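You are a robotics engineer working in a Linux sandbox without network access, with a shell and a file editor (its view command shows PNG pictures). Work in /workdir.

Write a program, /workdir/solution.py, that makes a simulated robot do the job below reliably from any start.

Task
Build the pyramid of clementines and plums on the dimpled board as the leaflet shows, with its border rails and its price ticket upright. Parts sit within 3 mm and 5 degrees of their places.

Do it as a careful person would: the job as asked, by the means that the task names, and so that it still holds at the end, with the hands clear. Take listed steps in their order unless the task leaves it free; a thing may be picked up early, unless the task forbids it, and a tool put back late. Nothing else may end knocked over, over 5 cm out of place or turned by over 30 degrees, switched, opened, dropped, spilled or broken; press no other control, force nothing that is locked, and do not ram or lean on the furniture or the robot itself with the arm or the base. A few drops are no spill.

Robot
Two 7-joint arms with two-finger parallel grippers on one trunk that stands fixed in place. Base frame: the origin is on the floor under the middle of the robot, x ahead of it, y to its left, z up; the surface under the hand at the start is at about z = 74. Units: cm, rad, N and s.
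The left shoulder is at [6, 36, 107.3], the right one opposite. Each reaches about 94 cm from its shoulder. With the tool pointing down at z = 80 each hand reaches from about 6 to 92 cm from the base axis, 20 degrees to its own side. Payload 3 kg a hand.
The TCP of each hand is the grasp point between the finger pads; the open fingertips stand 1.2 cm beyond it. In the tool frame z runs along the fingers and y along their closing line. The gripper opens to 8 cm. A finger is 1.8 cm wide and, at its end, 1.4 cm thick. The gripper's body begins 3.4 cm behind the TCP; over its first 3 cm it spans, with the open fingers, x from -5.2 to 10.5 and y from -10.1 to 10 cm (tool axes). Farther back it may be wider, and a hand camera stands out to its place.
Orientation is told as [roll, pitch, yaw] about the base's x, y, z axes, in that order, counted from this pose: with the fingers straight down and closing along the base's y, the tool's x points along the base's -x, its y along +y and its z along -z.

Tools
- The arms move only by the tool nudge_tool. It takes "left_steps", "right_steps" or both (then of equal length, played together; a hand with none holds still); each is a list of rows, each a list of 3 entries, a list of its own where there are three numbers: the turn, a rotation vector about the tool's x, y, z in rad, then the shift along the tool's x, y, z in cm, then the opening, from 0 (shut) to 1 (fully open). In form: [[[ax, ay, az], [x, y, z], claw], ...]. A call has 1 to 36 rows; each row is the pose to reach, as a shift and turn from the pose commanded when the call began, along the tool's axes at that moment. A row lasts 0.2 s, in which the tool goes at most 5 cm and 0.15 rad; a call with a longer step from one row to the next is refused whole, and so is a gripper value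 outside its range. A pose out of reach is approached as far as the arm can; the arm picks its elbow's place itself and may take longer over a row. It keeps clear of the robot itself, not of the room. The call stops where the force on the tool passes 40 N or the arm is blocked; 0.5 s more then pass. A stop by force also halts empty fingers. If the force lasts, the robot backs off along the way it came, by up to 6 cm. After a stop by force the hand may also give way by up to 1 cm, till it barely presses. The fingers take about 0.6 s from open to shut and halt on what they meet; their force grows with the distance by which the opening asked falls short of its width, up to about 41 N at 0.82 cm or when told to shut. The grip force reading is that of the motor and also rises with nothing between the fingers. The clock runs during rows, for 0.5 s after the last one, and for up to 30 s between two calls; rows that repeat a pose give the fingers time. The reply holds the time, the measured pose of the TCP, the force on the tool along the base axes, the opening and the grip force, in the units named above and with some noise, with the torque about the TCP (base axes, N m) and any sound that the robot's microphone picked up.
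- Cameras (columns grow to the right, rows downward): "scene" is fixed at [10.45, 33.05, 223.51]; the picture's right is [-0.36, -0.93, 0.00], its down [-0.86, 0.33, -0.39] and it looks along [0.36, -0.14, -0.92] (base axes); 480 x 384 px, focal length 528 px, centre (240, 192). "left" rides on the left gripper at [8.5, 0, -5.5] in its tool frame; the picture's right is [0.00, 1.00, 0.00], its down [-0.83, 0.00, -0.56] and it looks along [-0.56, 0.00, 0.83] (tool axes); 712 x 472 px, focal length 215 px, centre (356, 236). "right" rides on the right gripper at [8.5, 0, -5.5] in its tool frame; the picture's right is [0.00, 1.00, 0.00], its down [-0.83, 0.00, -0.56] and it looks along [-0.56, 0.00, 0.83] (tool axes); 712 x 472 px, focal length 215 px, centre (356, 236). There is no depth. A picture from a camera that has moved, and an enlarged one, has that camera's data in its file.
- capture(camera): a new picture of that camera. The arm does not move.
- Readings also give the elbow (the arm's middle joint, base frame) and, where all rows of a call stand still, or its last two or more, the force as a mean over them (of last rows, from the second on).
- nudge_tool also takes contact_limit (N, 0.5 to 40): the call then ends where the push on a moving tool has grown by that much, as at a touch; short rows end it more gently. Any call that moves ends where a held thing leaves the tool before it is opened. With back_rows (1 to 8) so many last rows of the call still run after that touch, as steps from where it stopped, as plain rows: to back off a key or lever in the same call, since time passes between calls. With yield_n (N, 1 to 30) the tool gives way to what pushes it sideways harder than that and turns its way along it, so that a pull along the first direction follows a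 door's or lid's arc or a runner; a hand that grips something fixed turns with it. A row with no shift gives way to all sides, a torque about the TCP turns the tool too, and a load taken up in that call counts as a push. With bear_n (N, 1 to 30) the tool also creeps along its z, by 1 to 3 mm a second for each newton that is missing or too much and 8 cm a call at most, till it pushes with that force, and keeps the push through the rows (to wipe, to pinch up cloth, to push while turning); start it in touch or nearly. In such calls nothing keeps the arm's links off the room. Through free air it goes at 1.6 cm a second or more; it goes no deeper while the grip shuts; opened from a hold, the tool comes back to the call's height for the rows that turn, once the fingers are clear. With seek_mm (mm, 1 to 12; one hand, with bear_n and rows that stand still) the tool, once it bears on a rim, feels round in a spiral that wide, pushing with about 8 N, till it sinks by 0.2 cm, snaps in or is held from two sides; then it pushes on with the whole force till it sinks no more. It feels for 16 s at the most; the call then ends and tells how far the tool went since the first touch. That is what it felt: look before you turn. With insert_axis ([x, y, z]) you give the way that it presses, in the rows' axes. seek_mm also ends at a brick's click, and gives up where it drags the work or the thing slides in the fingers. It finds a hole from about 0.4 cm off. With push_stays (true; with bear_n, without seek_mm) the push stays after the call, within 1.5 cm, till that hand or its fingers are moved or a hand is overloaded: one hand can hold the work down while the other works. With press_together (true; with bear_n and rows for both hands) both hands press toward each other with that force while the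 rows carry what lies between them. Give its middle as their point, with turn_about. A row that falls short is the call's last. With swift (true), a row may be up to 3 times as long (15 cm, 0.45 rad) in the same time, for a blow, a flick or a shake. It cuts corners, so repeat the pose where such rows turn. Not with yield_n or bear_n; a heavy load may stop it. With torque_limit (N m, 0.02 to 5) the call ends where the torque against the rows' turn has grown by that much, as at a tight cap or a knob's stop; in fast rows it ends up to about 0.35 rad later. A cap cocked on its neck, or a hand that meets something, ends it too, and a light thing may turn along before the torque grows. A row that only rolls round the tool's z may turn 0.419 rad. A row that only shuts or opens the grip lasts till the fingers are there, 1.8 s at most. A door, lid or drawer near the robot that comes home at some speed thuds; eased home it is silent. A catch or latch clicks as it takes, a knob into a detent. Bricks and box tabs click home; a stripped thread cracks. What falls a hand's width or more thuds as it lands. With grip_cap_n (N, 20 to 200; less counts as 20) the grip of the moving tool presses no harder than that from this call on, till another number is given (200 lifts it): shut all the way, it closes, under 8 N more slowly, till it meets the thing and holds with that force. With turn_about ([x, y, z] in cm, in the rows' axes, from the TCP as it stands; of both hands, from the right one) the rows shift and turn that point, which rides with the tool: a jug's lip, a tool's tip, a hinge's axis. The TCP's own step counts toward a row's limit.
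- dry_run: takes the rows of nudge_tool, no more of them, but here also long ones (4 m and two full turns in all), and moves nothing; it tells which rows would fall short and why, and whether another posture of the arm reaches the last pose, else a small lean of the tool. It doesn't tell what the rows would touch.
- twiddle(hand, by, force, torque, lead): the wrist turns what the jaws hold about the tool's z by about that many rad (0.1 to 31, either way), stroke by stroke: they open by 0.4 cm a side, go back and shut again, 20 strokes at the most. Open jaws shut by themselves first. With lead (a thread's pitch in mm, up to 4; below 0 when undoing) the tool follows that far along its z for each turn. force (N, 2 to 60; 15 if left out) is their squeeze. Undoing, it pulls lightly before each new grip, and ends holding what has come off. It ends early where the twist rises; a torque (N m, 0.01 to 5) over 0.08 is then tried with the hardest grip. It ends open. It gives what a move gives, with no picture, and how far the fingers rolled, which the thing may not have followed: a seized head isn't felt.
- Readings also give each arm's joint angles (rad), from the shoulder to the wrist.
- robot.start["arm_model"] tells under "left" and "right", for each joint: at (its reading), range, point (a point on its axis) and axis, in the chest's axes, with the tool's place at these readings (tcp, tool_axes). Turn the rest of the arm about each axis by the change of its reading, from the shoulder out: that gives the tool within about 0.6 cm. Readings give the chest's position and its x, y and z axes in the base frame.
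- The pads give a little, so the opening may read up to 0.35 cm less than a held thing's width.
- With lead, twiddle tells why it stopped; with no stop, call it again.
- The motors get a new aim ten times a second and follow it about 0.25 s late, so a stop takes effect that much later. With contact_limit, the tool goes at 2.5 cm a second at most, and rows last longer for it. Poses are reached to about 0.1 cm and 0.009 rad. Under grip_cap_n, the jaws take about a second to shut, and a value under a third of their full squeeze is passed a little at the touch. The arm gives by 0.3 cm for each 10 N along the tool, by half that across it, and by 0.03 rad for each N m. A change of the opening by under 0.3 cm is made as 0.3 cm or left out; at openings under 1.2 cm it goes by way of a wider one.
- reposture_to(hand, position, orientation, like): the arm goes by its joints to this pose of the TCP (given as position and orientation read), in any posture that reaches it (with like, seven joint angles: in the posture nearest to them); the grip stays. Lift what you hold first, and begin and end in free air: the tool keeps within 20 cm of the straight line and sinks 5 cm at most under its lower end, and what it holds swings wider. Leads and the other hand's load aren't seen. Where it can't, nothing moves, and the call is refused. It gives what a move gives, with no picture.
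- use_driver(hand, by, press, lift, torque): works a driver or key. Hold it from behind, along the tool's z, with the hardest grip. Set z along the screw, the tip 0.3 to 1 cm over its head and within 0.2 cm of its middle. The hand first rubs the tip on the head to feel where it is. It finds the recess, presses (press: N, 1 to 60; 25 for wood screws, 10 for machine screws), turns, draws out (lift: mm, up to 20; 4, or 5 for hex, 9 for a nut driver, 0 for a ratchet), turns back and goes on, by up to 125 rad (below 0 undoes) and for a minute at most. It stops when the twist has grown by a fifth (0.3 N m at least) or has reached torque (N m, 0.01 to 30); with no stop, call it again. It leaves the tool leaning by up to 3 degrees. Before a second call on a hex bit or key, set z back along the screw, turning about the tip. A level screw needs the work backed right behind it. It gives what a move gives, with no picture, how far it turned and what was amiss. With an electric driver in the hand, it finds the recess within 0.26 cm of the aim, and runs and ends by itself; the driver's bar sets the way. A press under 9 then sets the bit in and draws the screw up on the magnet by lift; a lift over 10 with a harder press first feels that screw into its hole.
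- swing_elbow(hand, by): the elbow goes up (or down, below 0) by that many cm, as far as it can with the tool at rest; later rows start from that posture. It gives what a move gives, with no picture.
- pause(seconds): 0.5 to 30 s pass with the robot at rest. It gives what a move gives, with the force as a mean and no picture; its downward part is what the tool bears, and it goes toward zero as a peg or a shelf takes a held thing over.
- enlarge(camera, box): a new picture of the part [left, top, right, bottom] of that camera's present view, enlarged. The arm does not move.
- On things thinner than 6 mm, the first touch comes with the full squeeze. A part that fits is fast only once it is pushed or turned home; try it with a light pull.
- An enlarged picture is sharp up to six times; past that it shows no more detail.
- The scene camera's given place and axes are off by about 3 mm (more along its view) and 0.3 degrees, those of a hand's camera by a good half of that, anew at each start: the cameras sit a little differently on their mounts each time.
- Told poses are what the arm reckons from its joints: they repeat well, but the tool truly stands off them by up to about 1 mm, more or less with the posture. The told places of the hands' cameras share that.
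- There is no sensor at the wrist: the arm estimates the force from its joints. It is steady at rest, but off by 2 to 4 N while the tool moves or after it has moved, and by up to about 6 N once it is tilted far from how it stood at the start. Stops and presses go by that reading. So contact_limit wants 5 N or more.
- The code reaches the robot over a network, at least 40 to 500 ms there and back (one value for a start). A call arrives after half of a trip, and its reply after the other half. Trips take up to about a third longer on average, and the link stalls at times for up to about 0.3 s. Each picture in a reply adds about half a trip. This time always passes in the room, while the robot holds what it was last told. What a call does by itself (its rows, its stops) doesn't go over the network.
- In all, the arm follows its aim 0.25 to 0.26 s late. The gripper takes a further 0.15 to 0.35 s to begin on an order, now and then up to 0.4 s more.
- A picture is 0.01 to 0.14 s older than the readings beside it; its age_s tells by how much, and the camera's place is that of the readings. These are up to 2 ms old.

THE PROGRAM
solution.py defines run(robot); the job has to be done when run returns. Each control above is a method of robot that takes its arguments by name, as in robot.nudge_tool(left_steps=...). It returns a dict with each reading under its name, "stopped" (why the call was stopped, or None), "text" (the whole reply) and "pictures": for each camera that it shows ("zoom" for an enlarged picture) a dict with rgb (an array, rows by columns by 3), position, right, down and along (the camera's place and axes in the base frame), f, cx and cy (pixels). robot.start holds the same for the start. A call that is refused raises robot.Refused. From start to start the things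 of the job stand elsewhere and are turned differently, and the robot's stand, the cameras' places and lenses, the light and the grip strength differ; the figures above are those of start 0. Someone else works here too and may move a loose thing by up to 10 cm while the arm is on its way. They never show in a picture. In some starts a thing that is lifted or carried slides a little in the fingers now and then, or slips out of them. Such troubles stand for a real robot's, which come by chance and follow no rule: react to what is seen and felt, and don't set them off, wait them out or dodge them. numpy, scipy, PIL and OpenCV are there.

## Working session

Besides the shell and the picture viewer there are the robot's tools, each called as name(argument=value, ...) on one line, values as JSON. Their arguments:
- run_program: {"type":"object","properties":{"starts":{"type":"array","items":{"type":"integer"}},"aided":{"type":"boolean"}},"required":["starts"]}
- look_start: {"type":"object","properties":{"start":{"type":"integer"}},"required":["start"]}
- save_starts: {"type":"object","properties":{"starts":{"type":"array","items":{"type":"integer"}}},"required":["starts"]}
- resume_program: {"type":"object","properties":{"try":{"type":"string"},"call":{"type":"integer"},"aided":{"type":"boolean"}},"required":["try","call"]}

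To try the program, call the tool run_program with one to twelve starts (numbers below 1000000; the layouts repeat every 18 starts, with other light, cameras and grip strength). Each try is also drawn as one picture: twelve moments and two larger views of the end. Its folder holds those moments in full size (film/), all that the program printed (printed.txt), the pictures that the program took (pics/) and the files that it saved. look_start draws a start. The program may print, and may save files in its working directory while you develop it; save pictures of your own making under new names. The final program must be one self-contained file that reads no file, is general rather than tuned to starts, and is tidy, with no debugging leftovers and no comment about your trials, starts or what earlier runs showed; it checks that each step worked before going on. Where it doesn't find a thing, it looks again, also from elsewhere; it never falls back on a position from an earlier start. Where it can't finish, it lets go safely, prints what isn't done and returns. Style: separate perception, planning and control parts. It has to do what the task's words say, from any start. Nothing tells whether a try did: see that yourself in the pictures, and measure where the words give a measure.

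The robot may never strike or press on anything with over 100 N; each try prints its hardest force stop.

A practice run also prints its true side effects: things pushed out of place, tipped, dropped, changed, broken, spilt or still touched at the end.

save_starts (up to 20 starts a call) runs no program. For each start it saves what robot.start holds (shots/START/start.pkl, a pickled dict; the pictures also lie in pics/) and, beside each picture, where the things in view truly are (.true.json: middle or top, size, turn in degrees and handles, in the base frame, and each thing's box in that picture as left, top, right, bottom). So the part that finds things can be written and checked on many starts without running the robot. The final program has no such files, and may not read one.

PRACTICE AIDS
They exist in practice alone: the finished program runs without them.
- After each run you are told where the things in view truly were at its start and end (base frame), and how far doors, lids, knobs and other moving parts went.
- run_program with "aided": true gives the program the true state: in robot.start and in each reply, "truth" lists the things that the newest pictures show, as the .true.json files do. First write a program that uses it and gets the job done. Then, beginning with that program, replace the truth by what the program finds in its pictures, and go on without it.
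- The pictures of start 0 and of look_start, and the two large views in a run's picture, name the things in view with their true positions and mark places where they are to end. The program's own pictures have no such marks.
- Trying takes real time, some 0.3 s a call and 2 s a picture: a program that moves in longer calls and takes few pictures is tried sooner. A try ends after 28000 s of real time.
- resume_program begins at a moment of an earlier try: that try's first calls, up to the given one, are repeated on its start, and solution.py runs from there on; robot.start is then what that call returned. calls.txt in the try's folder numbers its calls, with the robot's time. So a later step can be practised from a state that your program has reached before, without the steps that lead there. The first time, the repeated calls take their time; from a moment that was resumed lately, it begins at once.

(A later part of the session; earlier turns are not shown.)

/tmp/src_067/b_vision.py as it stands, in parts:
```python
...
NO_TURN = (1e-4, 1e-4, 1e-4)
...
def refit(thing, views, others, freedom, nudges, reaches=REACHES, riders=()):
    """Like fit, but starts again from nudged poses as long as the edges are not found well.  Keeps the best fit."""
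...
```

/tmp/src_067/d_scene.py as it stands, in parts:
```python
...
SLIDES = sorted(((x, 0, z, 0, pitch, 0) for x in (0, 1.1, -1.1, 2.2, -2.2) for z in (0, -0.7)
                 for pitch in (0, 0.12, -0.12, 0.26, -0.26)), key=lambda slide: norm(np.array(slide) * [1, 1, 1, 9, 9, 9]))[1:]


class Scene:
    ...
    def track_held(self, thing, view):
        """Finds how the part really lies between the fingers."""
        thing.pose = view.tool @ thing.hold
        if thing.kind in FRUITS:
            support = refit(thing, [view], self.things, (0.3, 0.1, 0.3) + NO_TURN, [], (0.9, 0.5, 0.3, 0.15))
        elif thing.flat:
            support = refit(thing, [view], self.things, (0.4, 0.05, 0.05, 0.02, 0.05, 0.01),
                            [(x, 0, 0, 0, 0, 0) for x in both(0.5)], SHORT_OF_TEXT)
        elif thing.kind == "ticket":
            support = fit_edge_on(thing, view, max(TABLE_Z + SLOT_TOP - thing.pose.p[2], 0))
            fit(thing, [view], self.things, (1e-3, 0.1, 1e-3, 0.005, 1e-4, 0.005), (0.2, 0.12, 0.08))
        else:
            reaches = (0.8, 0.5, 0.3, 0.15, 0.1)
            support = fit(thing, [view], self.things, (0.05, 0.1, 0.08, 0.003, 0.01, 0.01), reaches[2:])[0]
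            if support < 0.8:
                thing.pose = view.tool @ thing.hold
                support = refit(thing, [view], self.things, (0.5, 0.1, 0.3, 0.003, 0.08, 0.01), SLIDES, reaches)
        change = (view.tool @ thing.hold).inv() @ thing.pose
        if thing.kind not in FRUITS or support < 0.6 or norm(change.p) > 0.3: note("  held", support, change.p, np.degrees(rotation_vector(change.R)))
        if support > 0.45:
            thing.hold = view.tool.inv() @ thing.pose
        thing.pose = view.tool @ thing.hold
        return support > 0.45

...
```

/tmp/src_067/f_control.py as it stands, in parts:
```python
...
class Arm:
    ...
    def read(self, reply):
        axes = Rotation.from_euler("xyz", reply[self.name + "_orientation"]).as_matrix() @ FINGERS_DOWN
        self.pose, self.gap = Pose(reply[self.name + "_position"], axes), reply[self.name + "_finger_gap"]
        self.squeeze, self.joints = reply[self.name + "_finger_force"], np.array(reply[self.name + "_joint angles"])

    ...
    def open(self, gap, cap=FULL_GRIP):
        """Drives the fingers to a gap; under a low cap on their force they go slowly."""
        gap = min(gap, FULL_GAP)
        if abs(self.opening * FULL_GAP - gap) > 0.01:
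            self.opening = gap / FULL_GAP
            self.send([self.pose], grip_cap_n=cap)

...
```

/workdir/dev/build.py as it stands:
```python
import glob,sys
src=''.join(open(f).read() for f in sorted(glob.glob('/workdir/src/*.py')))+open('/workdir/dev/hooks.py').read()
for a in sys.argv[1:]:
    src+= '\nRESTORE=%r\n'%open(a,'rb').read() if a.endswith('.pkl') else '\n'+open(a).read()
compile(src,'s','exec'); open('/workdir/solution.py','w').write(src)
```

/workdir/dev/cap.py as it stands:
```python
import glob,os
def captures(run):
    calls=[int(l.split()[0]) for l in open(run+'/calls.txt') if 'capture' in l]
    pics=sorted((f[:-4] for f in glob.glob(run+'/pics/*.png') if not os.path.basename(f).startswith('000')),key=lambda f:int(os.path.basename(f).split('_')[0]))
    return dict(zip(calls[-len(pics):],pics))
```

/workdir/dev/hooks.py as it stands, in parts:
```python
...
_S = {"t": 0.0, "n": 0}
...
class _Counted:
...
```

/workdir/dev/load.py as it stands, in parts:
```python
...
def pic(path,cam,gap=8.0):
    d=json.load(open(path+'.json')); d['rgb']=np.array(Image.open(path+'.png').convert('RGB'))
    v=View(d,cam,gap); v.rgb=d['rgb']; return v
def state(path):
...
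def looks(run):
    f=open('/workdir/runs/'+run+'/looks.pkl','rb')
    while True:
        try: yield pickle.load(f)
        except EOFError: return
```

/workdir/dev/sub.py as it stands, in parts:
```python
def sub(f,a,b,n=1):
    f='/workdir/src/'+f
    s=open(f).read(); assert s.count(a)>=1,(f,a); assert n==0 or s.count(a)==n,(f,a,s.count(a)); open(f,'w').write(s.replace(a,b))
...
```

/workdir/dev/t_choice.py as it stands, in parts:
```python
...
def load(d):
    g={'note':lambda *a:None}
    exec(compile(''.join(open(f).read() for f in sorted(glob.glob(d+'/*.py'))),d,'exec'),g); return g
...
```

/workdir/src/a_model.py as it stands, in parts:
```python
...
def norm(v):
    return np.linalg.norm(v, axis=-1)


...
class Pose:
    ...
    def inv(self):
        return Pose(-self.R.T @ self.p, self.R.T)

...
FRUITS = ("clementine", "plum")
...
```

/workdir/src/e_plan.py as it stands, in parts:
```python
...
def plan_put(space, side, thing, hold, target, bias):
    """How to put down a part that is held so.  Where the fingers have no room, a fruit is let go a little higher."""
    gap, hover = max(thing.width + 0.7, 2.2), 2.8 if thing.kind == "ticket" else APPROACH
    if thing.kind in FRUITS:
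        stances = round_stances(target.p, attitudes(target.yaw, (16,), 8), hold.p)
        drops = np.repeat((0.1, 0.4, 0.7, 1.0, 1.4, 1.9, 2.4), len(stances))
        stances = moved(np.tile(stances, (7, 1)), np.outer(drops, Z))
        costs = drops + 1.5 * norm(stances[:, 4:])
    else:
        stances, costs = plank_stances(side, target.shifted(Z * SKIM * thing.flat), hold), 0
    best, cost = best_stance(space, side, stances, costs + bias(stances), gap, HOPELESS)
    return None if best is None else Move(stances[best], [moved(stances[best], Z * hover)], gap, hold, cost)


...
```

View /tmp/a.png

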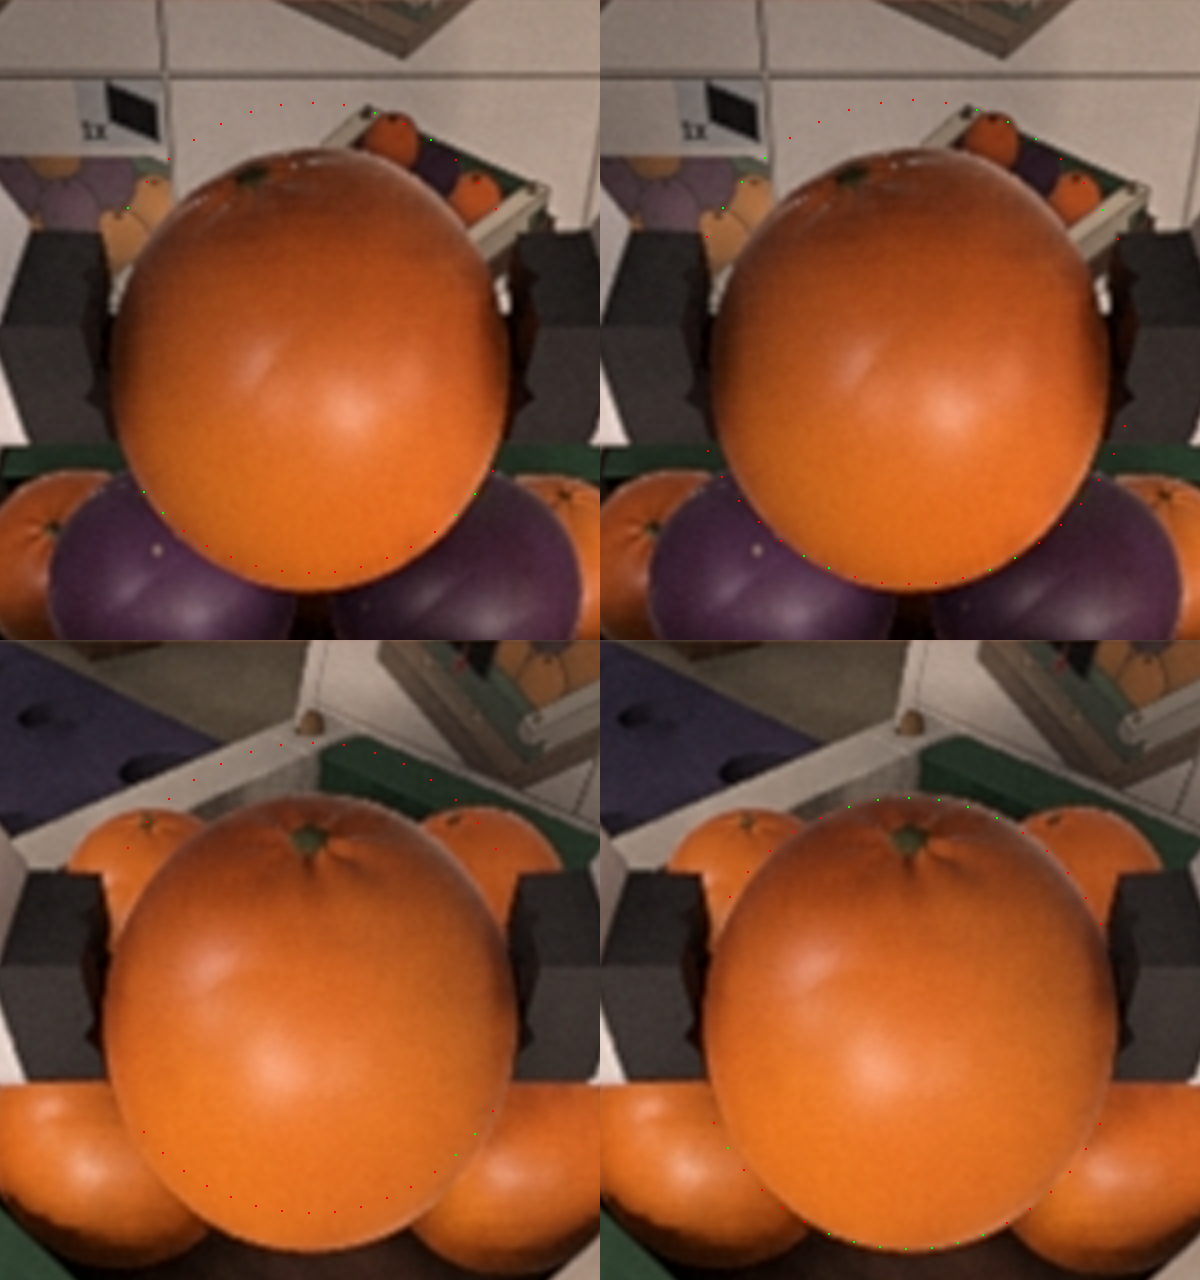

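```bash
cd /workdir && cat > /tmp/t2.py <<'E'
exec(open('/workdir/dev/load.py').read())
import sys,os
sys.path.insert(0,'/workdir/dev')
from cap import captures
def note(*a): pass
out=[]
runs=sorted(os.path.basename(r) for r in glob.glob('/workdir/runs/06[78]_*'))[int(sys.argv[1])::2]
for run in runs:
    C=captures('/workdir/runs/'+run)
    for d in looks(run):
        held=[(t,h) for t,h in zip(d['things'],d['holds']) if h]
        if not held or held[0][0][0] not in FRUITS or d['n'] not in C: continue
        pickle.dump(d,open('/tmp/_s%s.pkl'%sys.argv[1],'wb')); s,cams=state('/tmp/_s%s.pkl'%sys.argv[1])
        for t,h in zip(s.things,d['holds']): t.hold=h and Pose(*h)
        v=pic(C[d['n']],cams[d['arm']],d['gap'])
        t=[t for t in s.things if t.hold][0]; h0=t.hold; row=[]
        for free,nud,reach in (((0.3,0.1,0.3),[],(0.9,0.5,0.3,0.15)),
                         ((0.3,0.1,0.3),[(0,0,z,0,0,0) for z in (0.4,0.8)],(0.9,0.5,0.3,0.15)),
                         ((0.3,0.1,0.3),[(0,0,z,0,0,0) for z in (0.4,0.8)],(0.5,0.3,0.15)),
                         ((0.03,0.1,0.3),[(0,0,z,0,0,0) for z in (0.4,0.8)],(0.5,0.3,0.15)),
                         ((0.08,0.1,0.3),[(0,0,z,0,0,0) for z in (0.4,0.8)],(0.5,0.3,0.15))):
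            t.pose=v.tool@h0
            sup=refit(t,[v],s.things,free+NO_TURN,nud,reach)
            row.append([sup,*((v.tool.inv()@t.pose).p-h0.p)])
        out.append((run,d['n'],t.kind,h0.p,np.array(row)))
pickle.dump(out,open('/tmp/held%s.pkl'%sys.argv[1],'wb'))
E
(python3 /tmp/t2.py 0 & python3 /tmp/t2.py 1; wait); cat > /tmp/t3.py <<'E'
import pickle,numpy as np
np.set_printoptions(precision=2,suppress=True,linewidth=220)
O=sum((pickle.load(open('/tmp/held%d.pkl'%k,'rb')) for k in (0,1)),[])
for kind in ('clementine','plum'):
    A=np.array([o[4] for o in O if o[2]==kind]); print(kind,len(A))
    for k in range(A.shape[1]): print(k,'mean',A[:,k].mean(0),'std',A[:,k].std(0),'min',A[:,k].min(0),'max',A[:,k].max(0),(A[:,k,0]<0.6).sum())
for o in O:
    if np.abs(o[4][:,1:]).max()>0.35 or o[4][:,0].min()<0.5: print(o[0][-3:],o[1],o[2][:4],*o[4])
E
python3 /tmp/t3.py
```

```text
clementine 238
0 mean [ 0.85 -0.08  0.    0.12] std [0.09 0.09 0.04 0.09] min [ 0.46 -0.43 -0.11 -0.15] max [1.   0.3  0.13 0.6 ] 4
1 mean [ 0.85 -0.09  0.    0.13] std [0.09 0.09 0.04 0.11] min [ 0.47 -0.5  -0.11 -0.07] max [1.   0.2  0.13 0.79] 3
2 mean [ 0.86 -0.09  0.    0.14] std [0.09 0.1  0.04 0.12] min [ 0.49 -0.73 -0.11 -0.07] max [1.   0.16 0.13 1.  ] 2
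3 mean [ 0.76 -0.01  0.01  0.08] std [0.11 0.01 0.06 0.09] min [ 0.43 -0.03 -0.17 -0.14] max [1.   0.01 0.16 0.72] 17
4 mean [ 0.82 -0.05  0.    0.11] std [0.09 0.05 0.04 0.09] min [ 0.44 -0.2  -0.12 -0.11] max [1.   0.11 0.16 0.74] 5
plum 92
0 mean [ 0.84 -0.06  0.    0.04] std [0.08 0.09 0.04 0.08] min [ 0.65 -0.3  -0.09 -0.18] max [1.   0.15 0.1  0.25] 0
1 mean [ 0.85 -0.07  0.    0.04] std [0.07 0.09 0.04 0.08] min [ 0.72 -0.32 -0.09 -0.18] max [1.   0.13 0.09 0.25] 0
2 mean [ 0.85 -0.07  0.    0.04] std [0.07 0.09 0.04 0.08] min [ 0.67 -0.31 -0.08 -0.17] max [0.97 0.15 0.09 0.25] 0
3 mean [ 0.78 -0.01 -0.    0.01] std [0.09 0.01 0.06 0.07] min [ 0.5  -0.03 -0.15 -0.3 ] max [0.97 0.01 0.12 0.2 ] 3
4 mean [ 0.82 -0.03  0.    0.02] std [0.08 0.05 0.05 0.07] min [ 0.62 -0.14 -0.09 -0.21] max [0.97 0.06 0.11 0.22] 0
355 148 clem [ 0.78 -0.15  0.03  0.28] [ 0.78 -0.15  0.03  0.28] [ 0.77 -0.73  0.    1.  ] [ 0.55 -0.    0.1   0.15] [ 0.81 -0.12  0.    0.27]
357 164 clem [0.63 0.01 0.08 0.14] [ 0.68 -0.49  0.02  0.79] [0.62 0.01 0.08 0.15] [0.63 0.   0.08 0.15] [0.62 0.01 0.08 0.15]
359 158 clem [ 0.79 -0.19 -0.01  0.1 ] [ 0.79 -0.19 -0.01  0.1 ] [ 0.79 -0.19 -0.01  0.1 ] [ 0.49 -0.01 -0.02  0.02] [ 0.76 -0.13 -0.02  0.06]
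379 191 clem [ 0.92 -0.02 -0.02  0.39] [ 0.92 -0.02 -0.02  0.39] [ 0.94 -0.02 -0.02  0.39] [ 0.92 -0.   -0.02  0.39] [ 0.92 -0.01 -0.02  0.39]
382 187 clem [ 0.7  -0.09 -0.05  0.08] [ 0.79 -0.5   0.01  0.56] [ 0.79 -0.49  0.01  0.55] [ 0.7  -0.01 -0.09  0.04] [ 0.67 -0.06 -0.06  0.07]
358 201 clem [ 0.54 -0.04 -0.01  0.05] [ 0.54 -0.04 -0.01  0.05] [ 0.7  -0.46 -0.01  0.57] [ 0.57 -0.01 -0.01  0.04] [ 0.61 -0.03 -0.01  0.05]
360 134 clem [0.85 0.06 0.02 0.6 ] [0.85 0.06 0.02 0.6 ] [0.87 0.05 0.02 0.61] [0.97 0.01 0.01 0.63] [0.91 0.04 0.02 0.61]
360 164 clem [ 0.74 -0.02 -0.08  0.1 ] [ 0.74 -0.02 -0.08  0.1 ] [ 0.81 -0.38 -0.02  0.53] [ 0.73 -0.   -0.09  0.09] [ 0.72 -0.01 -0.09  0.1 ]
360 359 clem [ 0.9  -0.43  0.04  0.2 ] [ 0.9  -0.43  0.04  0.2 ] [ 0.9  -0.43  0.04  0.2 ] [ 0.43 -0.    0.09  0.04] [ 0.58 -0.1   0.16  0.05]
362 247 clem [ 0.82 -0.24  0.03  0.02] [ 0.82 -0.24  0.03  0.02] [ 0.82 -0.24  0.03  0.02] [ 0.45 -0.01  0.01 -0.07] [ 0.7  -0.14  0.01 -0.03]
362 279 plum [ 0.93 -0.29  0.03  0.1 ] [ 0.93 -0.29  0.03  0.1 ] [ 0.93 -0.29  0.03  0.1 ] [ 0.5  -0.    0.08 -0.01] [ 0.74 -0.14  0.07  0.04]
370 187 clem [ 0.93 -0.41 -0.    0.42] [ 0.93 -0.41 -0.    0.42] [ 0.93 -0.41 -0.    0.42] [ 0.43 -0.   -0.01  0.25] [ 0.44 -0.01 -0.01  0.24]
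370 218 clem [0.47 0.2  0.04 0.43] [0.47 0.2  0.04 0.43] [ 0.49 -0.09  0.01  0.81] [ 0.49 -0.01  0.02  0.72] [ 0.49 -0.03  0.02  0.74]
370 341 clem [ 0.46  0.3  -0.   -0.15] [ 0.7  -0.25  0.06  0.61] [ 0.77 -0.42 -0.03  0.8 ] [ 0.62 -0.01  0.16  0.44] [ 0.64 -0.11  0.12  0.51]
381 237 clem [ 0.73 -0.06  0.03  0.12] [ 0.81 -0.35  0.03  0.47] [ 0.79 -0.16  0.1   0.26] [ 0.74 -0.02  0.15  0.15] [ 0.7  -0.03  0.01  0.1 ]
397 126 clem [ 0.96 -0.24 -0.02  0.22] [ 0.96 -0.24 -0.02  0.22] [ 0.96 -0.24 -0.02  0.22] [ 0.43 -0.01 -0.06  0.11] [ 0.84 -0.15 -0.05  0.16]
```

```bash
cd /workdir && cp -r src bak/src_068 && cat dev/sub.py && python3 - <<'E'
exec(open('/workdir/dev/sub.py').read())
sub('d_scene.py',"""            support = refit(thing, [view], self.things, (0.3, 0.1, 0.3) + NO_TURN, [], (0.9, 0.5, 0.3, 0.15))""",
"""            support = refit(thing, [view], self.things, (0.15, 0.1, 0.3) + NO_TURN, SAGS, (0.9, 0.5, 0.3, 0.15))""")
sub('d_scene.py',"""key=lambda slide: norm(np.array(slide) * [1, 1, 1, 9, 9, 9]))[1:]
""","""key=lambda slide: norm(np.array(slide) * [1, 1, 1, 9, 9, 9]))[1:]
SAGS = [(0, 0, z, 0, 0, 0) for z in (0.4, 0.8)]
""")
sub('e_plan.py',"drops = np.repeat((0.1, 0.4, 0.7, 1.0, 1.4, 1.9, 2.4), len(stances))","drops = np.repeat((0.25, 0.45, 0.7, 1.0, 1.4, 1.9, 2.4), len(stances))")
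sub('e_plan.py','''"""How to put down a part that is held so.  Where the fingers have no room, a fruit is let go a little higher."""''',
'''"""How to put down a part that is held so.  A fruit is let go just above its place, lest it wedge the others apart;
    where the fingers have no room, a little higher."""''')
E
grep -n "def round_stances" -A12 src/e_plan.py; grep -n "def plan_take" -A50 src/e_plan.py
```

```text
def sub(f,a,b,n=1):
    f='/workdir/src/'+f
    s=open(f).read(); assert s.count(a)>=1,(f,a); assert n==0 or s.count(a)==n,(f,a,s.count(a)); open(f,'w').write(s.replace(a,b))
def cut(f,a,b,new):
    f='/workdir/src/'+f
    s=open(f).read(); i=s.index(a); j=len(s) if b is None else s.index(b,i); open(f,'w').write(s[:i]+new+s[j:])
234:def round_stances(centre, rows, inside):
235-    """Stances of these attitudes that bring the point inside, of the tool frame, to the centre."""
236-    stances = np.column_stack([np.tile(centre, (len(rows), 1)), rows])
237-    return moved(stances, -(stance_axes(stances) @ np.asarray(inside)[..., None])[..., 0])
238-
239-
240-def plan_fruit_take(space, side, fruit, bias, last=None):
241-    """Takes the best of a grid of attitudes.  In a tight corner, the best of several parts of the grid are
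242-    reshaped for more room.  last is an earlier plan to start from."""
243-    middle = Z * FRUIT_DEPTH
244-
245-    def best_of(rows, gap, price, bound):
246-        stances = round_stances(fruit.pose.p, rows, middle)
355:def plan_take(space, side, thing, target, bias, last=None):
356-    """The space is that without the thing."""
357-    if thing.kind in FRUITS:
358-        return plan_fruit_take(space, side, thing, bias, last)
359-    return plan_plank_take(space, side, thing, target, bias)
360-
361-
362-def plan_put(space, side, thing, hold, target, bias):
363-    """How to put down a part that is held so.  A fruit is let go just above its place, lest it wedge the others apart;
364-    where the fingers have no room, a little higher."""
365-    gap, hover = max(thing.width + 0.7, 2.2), 2.8 if thing.kind == "ticket" else APPROACH
366-    if thing.kind in FRUITS:
367-        stances = round_stances(target.p, attitudes(target.yaw, (16,), 8), hold.p)
368-        drops = np.repeat((0.25, 0.45, 0.7, 1.0, 1.4, 1.9, 2.4), len(stances))
369-        stances = moved(np.tile(stances, (7, 1)), np.outer(drops, Z))
370-        costs = drops + 1.5 * norm(stances[:, 4:])
371-    else:
372-        stances, costs = plank_stances(side, target.shifted(Z * SKIM * thing.flat), hold), 0
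373-    best, cost = best_stance(space, side, stances, costs + bias(stances), gap, HOPELESS)
374-    return None if best is None else Move(stances[best], [moved(stances[best], Z * hover)], gap, hold, cost)
375-
376-
377-def plan_hand_over(side, plank):
378-    """The hands meet at a right angle, with their cameras turned away from each other.  Returns the stance of the
379-    hand that gives the plank, the move of the one that takes it, and the roll that the plank has for that one."""
380-    options, height = [], plank.width
381-    hold = plank_hold(HANDS_APART[plank.kind] + plank.hold.p[0], height - 0.35, 0)
382-    for yaw in (0, np.pi):
383-        give = round_stances(MEETING_POINT, [(-side * yaw, 0, -side * np.pi / 4)], plank.hold.out(Z * plank.height / 2))[0]
384-        take = round_stances(MEETING_POINT, [(side * (np.pi - yaw), 0, side * np.pi / 4)], hold.out(Z * height / 2))[0]
385-        _, y, z = ((stance_pose(take) @ hold).inv() @ stance_pose(give) @ plank.hold @ rolled(plank.kind, plank.roll)).R[:, 2]
386-        move = Move(take, [drawn_back(take, 20), drawn_back(take, APPROACH)], RAIL_TOP + 2.5, hold, -z)
387-        options.append((give, move, round(np.arctan2(-y, z) / (np.pi / 2)) % 4))
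388-    return min(options, key=lambda option: round(option[1].cost))
389-
390-
391-def plan_pull(table, leaflet, board, places, limit):
392-    """The shift of the board away from the leaflet that gives the hand room at those of the places that need it."""
393-    space, away = Space(table, [leaflet]), -leaflet.pose.R[:, 0]
394-    pulls = np.arange(0, max(limit, 0) + 0.01, 0.1)
395-    costs = 0.1 * pulls + 0.5 * (pulls > 0)
396-    for place in (place for place in places if place.kind not in FRUITS):
397-        options = [space.crowding(side, moved(stance, np.outer(pulls, away)), WIDTH[place.kind] + 0.8)
398-                   for side in (1, -1) for stance in plank_stances(side, board.pose @ place.pose, plank_holds(place.kind)[0][0])]
399-        costs += np.min(options, axis=0)
400-    return away * pulls[np.argmin(costs)]
401-
402-
403-def roomier_pose(space, side, ticket, holder):
404-    """The pose, a short pull and a slight turn away, in which the ticket would be easiest to take."""
405-    def free(pose):
```

```bash
cd /workdir && python3 dev/build.py runs/068_start370/state_330.pkl && tail -3 solution.py | cut -c1-100
```

```text
Arm.look, Job.__init__ = _dump_look, _job_init

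RESTORE=b'\x80\x04\x95\x90\x14\x00\x00\x00\x00\x00\x00}\x94(\x8c\x05table\x94\x8c\x16numpy._core.mul
```

resume_program(try="068_start370", call=330)

```text
start 370: the program ran to its end; ended at 886 s after 45 calls; force stops 0; side effects: none; picture: runs/069_start370/film.png
truly, at the start (base frame, cm): dimpled display board middle [53.1, 8.0, 76.7], turned -90.0 degrees; green border rail middle [42.4, -16.9, 75.4], turned -90.0 degrees; green border rail middle [47.0, -23.9, 75.4], turned -87.0 degrees; white border rail middle [52.0, -23.3, 75.4], turned -90.0 degrees; white border rail middle [57.3, -22.6, 75.4], turned -85.0 degrees; clementine middle [46.5, 59.4, 76.4], turned 161.0 degrees; clementine middle [77.5, 42.2, 76.4], turned -142.0 degrees; clementine middle [47.0, 32.6, 77.1], turned 95.0 degrees; clementine middle [47.0, 25.8, 77.1], turned 13.0 degrees; clementine middle [53.8, 46.2, 77.1], turned -71.0 degrees; clementine middle [39.3, 49.1, 76.4], turned 21.0 degrees; clementine middle [38.0, 32.4, 76.4], turned 57.0 degrees; clementine middle [53.8, 25.8, 77.1], turned -74.0 degrees; clementine middle [70.2, 54.3, 76.4], turned 19.0 degrees; clementine middle [60.6, 39.4, 77.1], turned -90.0 degrees; plum middle [65.3, -14.9, 77.1], turned 145.0 degrees
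truly, at the end (base frame, cm): dimpled display board middle [50.0, 8.1, 76.7], turned -90.0 degrees; green border rail middle [60.7, 8.1, 77.6], turned -90.0 degrees; green border rail middle [41.9, 8.1, 77.6], turned -90.0 degrees; white border rail middle [51.2, 17.5, 77.6], turned -180.0 degrees; white border rail middle [51.4, -1.3, 77.6], turned 0.0 degrees; clementine middle [51.3, 8.1, 84.1], turned 83.0 degrees; clementine middle [56.9, 13.8, 78.3], turned 156.0 degrees; clementine middle [51.3, 2.4, 78.3], turned 95.0 degrees; clementine middle [45.7, 8.1, 78.3], turned -17.0 degrees; clementine middle [45.7, 2.5, 78.3], turned -78.0 degrees; clementine middle [51.3, 8.1, 78.3], turned 19.0 degrees; clementine middle [57.0, 8.2, 78.3], turned 97.0 degrees; clementine middle [51.4, 13.7, 78.3], turned -164.0 degrees; clementine middle [57.1, 2.3, 78.4], turned 26.0 degrees; clementine middle [45.7, 13.7, 78.3], turned -28.0 degrees; plum middle [48.5, 10.9, 81.2], turned 145.0 degrees
The pyramid is built.
SUMMARY 375 calls 886 s
```

```bash
cd /workdir && python3 -c "
import json
d=json.load(open('shots/0/pics/000_scene.true.json'))
print(d.keys())
for t in d['things'][:30]: print(t)
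"; tail -22 runs/069_start370/log.txt; cat dev/build.py
```

```text
dict_keys(['time_s', 'things'])
{'name': 'dimpled display board', 'centre': [62.3, 8.2, 76.7], 'size': [22.4, 25.0, 5.5], 'yaw': -93.0, 'tilt': 0, 'foot_top_z': [74.0, 79.5], 'box': [206, 162, 303, 251]}
{'name': 'green border rail', 'centre': [51.6, -25.6, 75.4], 'size': [21.2, 2.0, 2.8], 'yaw': -84.0, 'tilt': 0, 'foot_top_z': [74.0, 76.8], 'box': [338, 186, 401, 222]}
{'name': 'green border rail', 'centre': [57.9, -22.1, 75.4], 'size': [21.2, 2.0, 2.8], 'yaw': -88.0, 'tilt': 0, 'foot_top_z': [74.0, 76.8], 'box': [318, 175, 383, 205]}
{'name': 'white border rail', 'centre': [62.3, -21.3, 75.4], 'size': [21.2, 2.0, 2.8], 'yaw': -89.0, 'tilt': 0, 'foot_top_z': [74.0, 76.8], 'box': [310, 163, 372, 191]}
{'name': 'white border rail', 'centre': [66.4, -21.7, 75.4], 'size': [21.2, 2.0, 2.8], 'yaw': -90.0, 'tilt': 0, 'foot_top_z': [74.0, 76.8], 'box': [306, 151, 367, 179]}
{'name': 'clementine', 'centre': [57.0, 46.3, 77.1], 'size': [5.0, 5.0, 5.0], 'yaw': -161.0, 'tilt': 1, 'foot_top_z': [74.6, 79.7], 'box': [128, 258, 145, 275]}
{'name': 'clementine', 'centre': [57.0, 39.5, 77.1], 'size': [5.0, 5.0, 5.0], 'yaw': -160.0, 'tilt': 1, 'foot_top_z': [74.6, 79.7], 'box': [151, 251, 164, 267]}
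{'name': 'clementine', 'centre': [48.3, 40.0, 76.4], 'size': [5.0, 5.0, 5.0], 'yaw': 46.0, 'tilt': 24, 'foot_top_z': [72.7, 80.2], 'box': [158, 279, 176, 297]}
{'name': 'clementine', 'centre': [48.5, 27.6, 76.4], 'size': [5.0, 5.0, 5.0], 'yaw': -134.0, 'tilt': 13, 'foot_top_z': [73.1, 79.7], 'box': [200, 268, 217, 281]}
{'name': 'clementine', 'centre': [63.7, 46.2, 77.1], 'size': [5.0, 5.0, 5.0], 'yaw': -71.0, 'tilt': 1, 'foot_top_z': [74.6, 79.7], 'box': [121, 236, 139, 254]}
{'name': 'clementine', 'centre': [48.9, 48.1, 76.4], 'size': [5.0, 5.0, 5.0], 'yaw': 1.0, 'tilt': 13, 'foot_top_z': [73.1, 79.7], 'box': [130, 286, 148, 305]}
{'name': 'clementine', 'centre': [63.7, 32.6, 77.1], 'size': [5.0, 5.0, 5.0], 'yaw': 57.0, 'tilt': 2, 'foot_top_z': [74.5, 79.7]}
{'name': 'clementine', 'centre': [63.8, 25.8, 77.1], 'size': [5.0, 5.0, 5.0], 'yaw': -74.0, 'tilt': 1, 'foot_top_z': [74.5, 79.7]}
{'name': 'clementine', 'centre': [71.9, 56.8, 76.4], 'size': [5.0, 5.0, 5.0], 'yaw': -7.0, 'tilt': 13, 'foot_top_z': [73.1, 79.7], 'box': [79, 225, 97, 242]}
{'name': 'clementine', 'centre': [89.5, 33.2, 76.4], 'size': [5.0, 5.0, 5.0], 'yaw': 53.0, 'tilt': 13, 'foot_top_z': [73.1, 79.7], 'box': [140, 150, 156, 166]}
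{'name': 'plum', 'centre': [85.9, -21.3, 76.4], 'size': [5.0, 5.0, 5.0], 'yaw': -134.0, 'tilt': 13, 'foot_top_z': [73.1, 79.7], 'box': [304, 106, 320, 122]}
[330 0] == placed 17 setbacks 0 missing 0 q [-0.1 -0.1 -0.1] [ 0.5  0.2 -0.2]
[330 0]  seize clementine [46.62 59.65 76.84] yaw 75 lean [0. 0.] gap 7.2 hold [0.  0.  0.5] cost 0.36
[338 805]   gripped 4.62 14.3 [-0.    0.03 -0.03]
[339 807]  put [ 0.    0.   10.22] [51.17  8.15 84.96] yaw 0 lean [0. 0.] gap 5.6 hold [0.  0.  0.5] cost 0.61
[341 814]   held 0.76 [-0.05  0.09  0.34] [-0.  0. -0.]
[346 822] == placed 18 setbacks 0 missing 0 q [ 0.3  0.3 -0.1] [ 0.1 -0.2 -0.2]
[346 822]  seize ticket [69.81 43.7  79.3 ] yaw 77 lean [-0.  0.] gap 2.3 hold [0.  0.  4.7] cost 0.83
[350 831]   loose ticket 0.66 True [ 0.05 -0.01  0.  ]
[352 837]   gripped 0.34 30.6 [0.03 0.05 0.04]
[353 839]  put [  0.  -12.8   2.4] [38.48  8.13 81.07] yaw -89 lean [0. 0.] gap 2.2 hold [0.  0.  4.7] cost 0.63
[358 852]   held 0.62 [-0.11  0.07 -0.12] [-0.07 -0.29  0.02]
[361 858]   held 1.0 [-0.2  -0.02  0.13] [-0.03  0.92 -0.  ]
[361 858]   seated [-0.21 -0.04  0.13] 1.04
[368 867]   lean 1.02
[368 867]   sits ticket 0.83 0.85 0.09 1.02
[368 867] == placed 19 setbacks 0 missing 0 q [ 0.2  0.5 -0.1] [ 0.1 -0.2 -0.2]
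[373 878]   sits white rail 0.94 0.86 0.44 0.09
[373 878]   sits ticket 0.51 0.87 0.08 1.1
[373 878]   sits white rail 0.93 0.81 0.38 0.16
The pyramid is built.
import glob,sys
src=''.join(open(f).read() for f in sorted(glob.glob('/workdir/src/*.py')))+open('/workdir/dev/hooks.py').read()
for a in sys.argv[1:]:
    src+= '\nRESTORE=%r\n'%open(a,'rb').read() if a.endswith('.pkl') else '\n'+open(a).read()
compile(src,'s','exec'); open('/workdir/solution.py','w').write(src)
```

```bash
cd /workdir && cat > dev/truth_log.py <<'E'
# measuring only: logs the true places, which the program does not use
_T = []
_getattr = _Counted.__getattr__
def _logged(s, k):
    g = _getattr(s, k)
    def h(**kw):
        r = g(**kw)
        if k == "capture" and r.get("truth"):
            _T.append((_S["n"], r["truth"]))
            _pk.dump(_T, open("truth.pkl", "wb"))
        return r
    return h
_Counted.__getattr__ = _logged
E
python3 dev/build.py dev/truth_log.py
```

```text
(no output)
```

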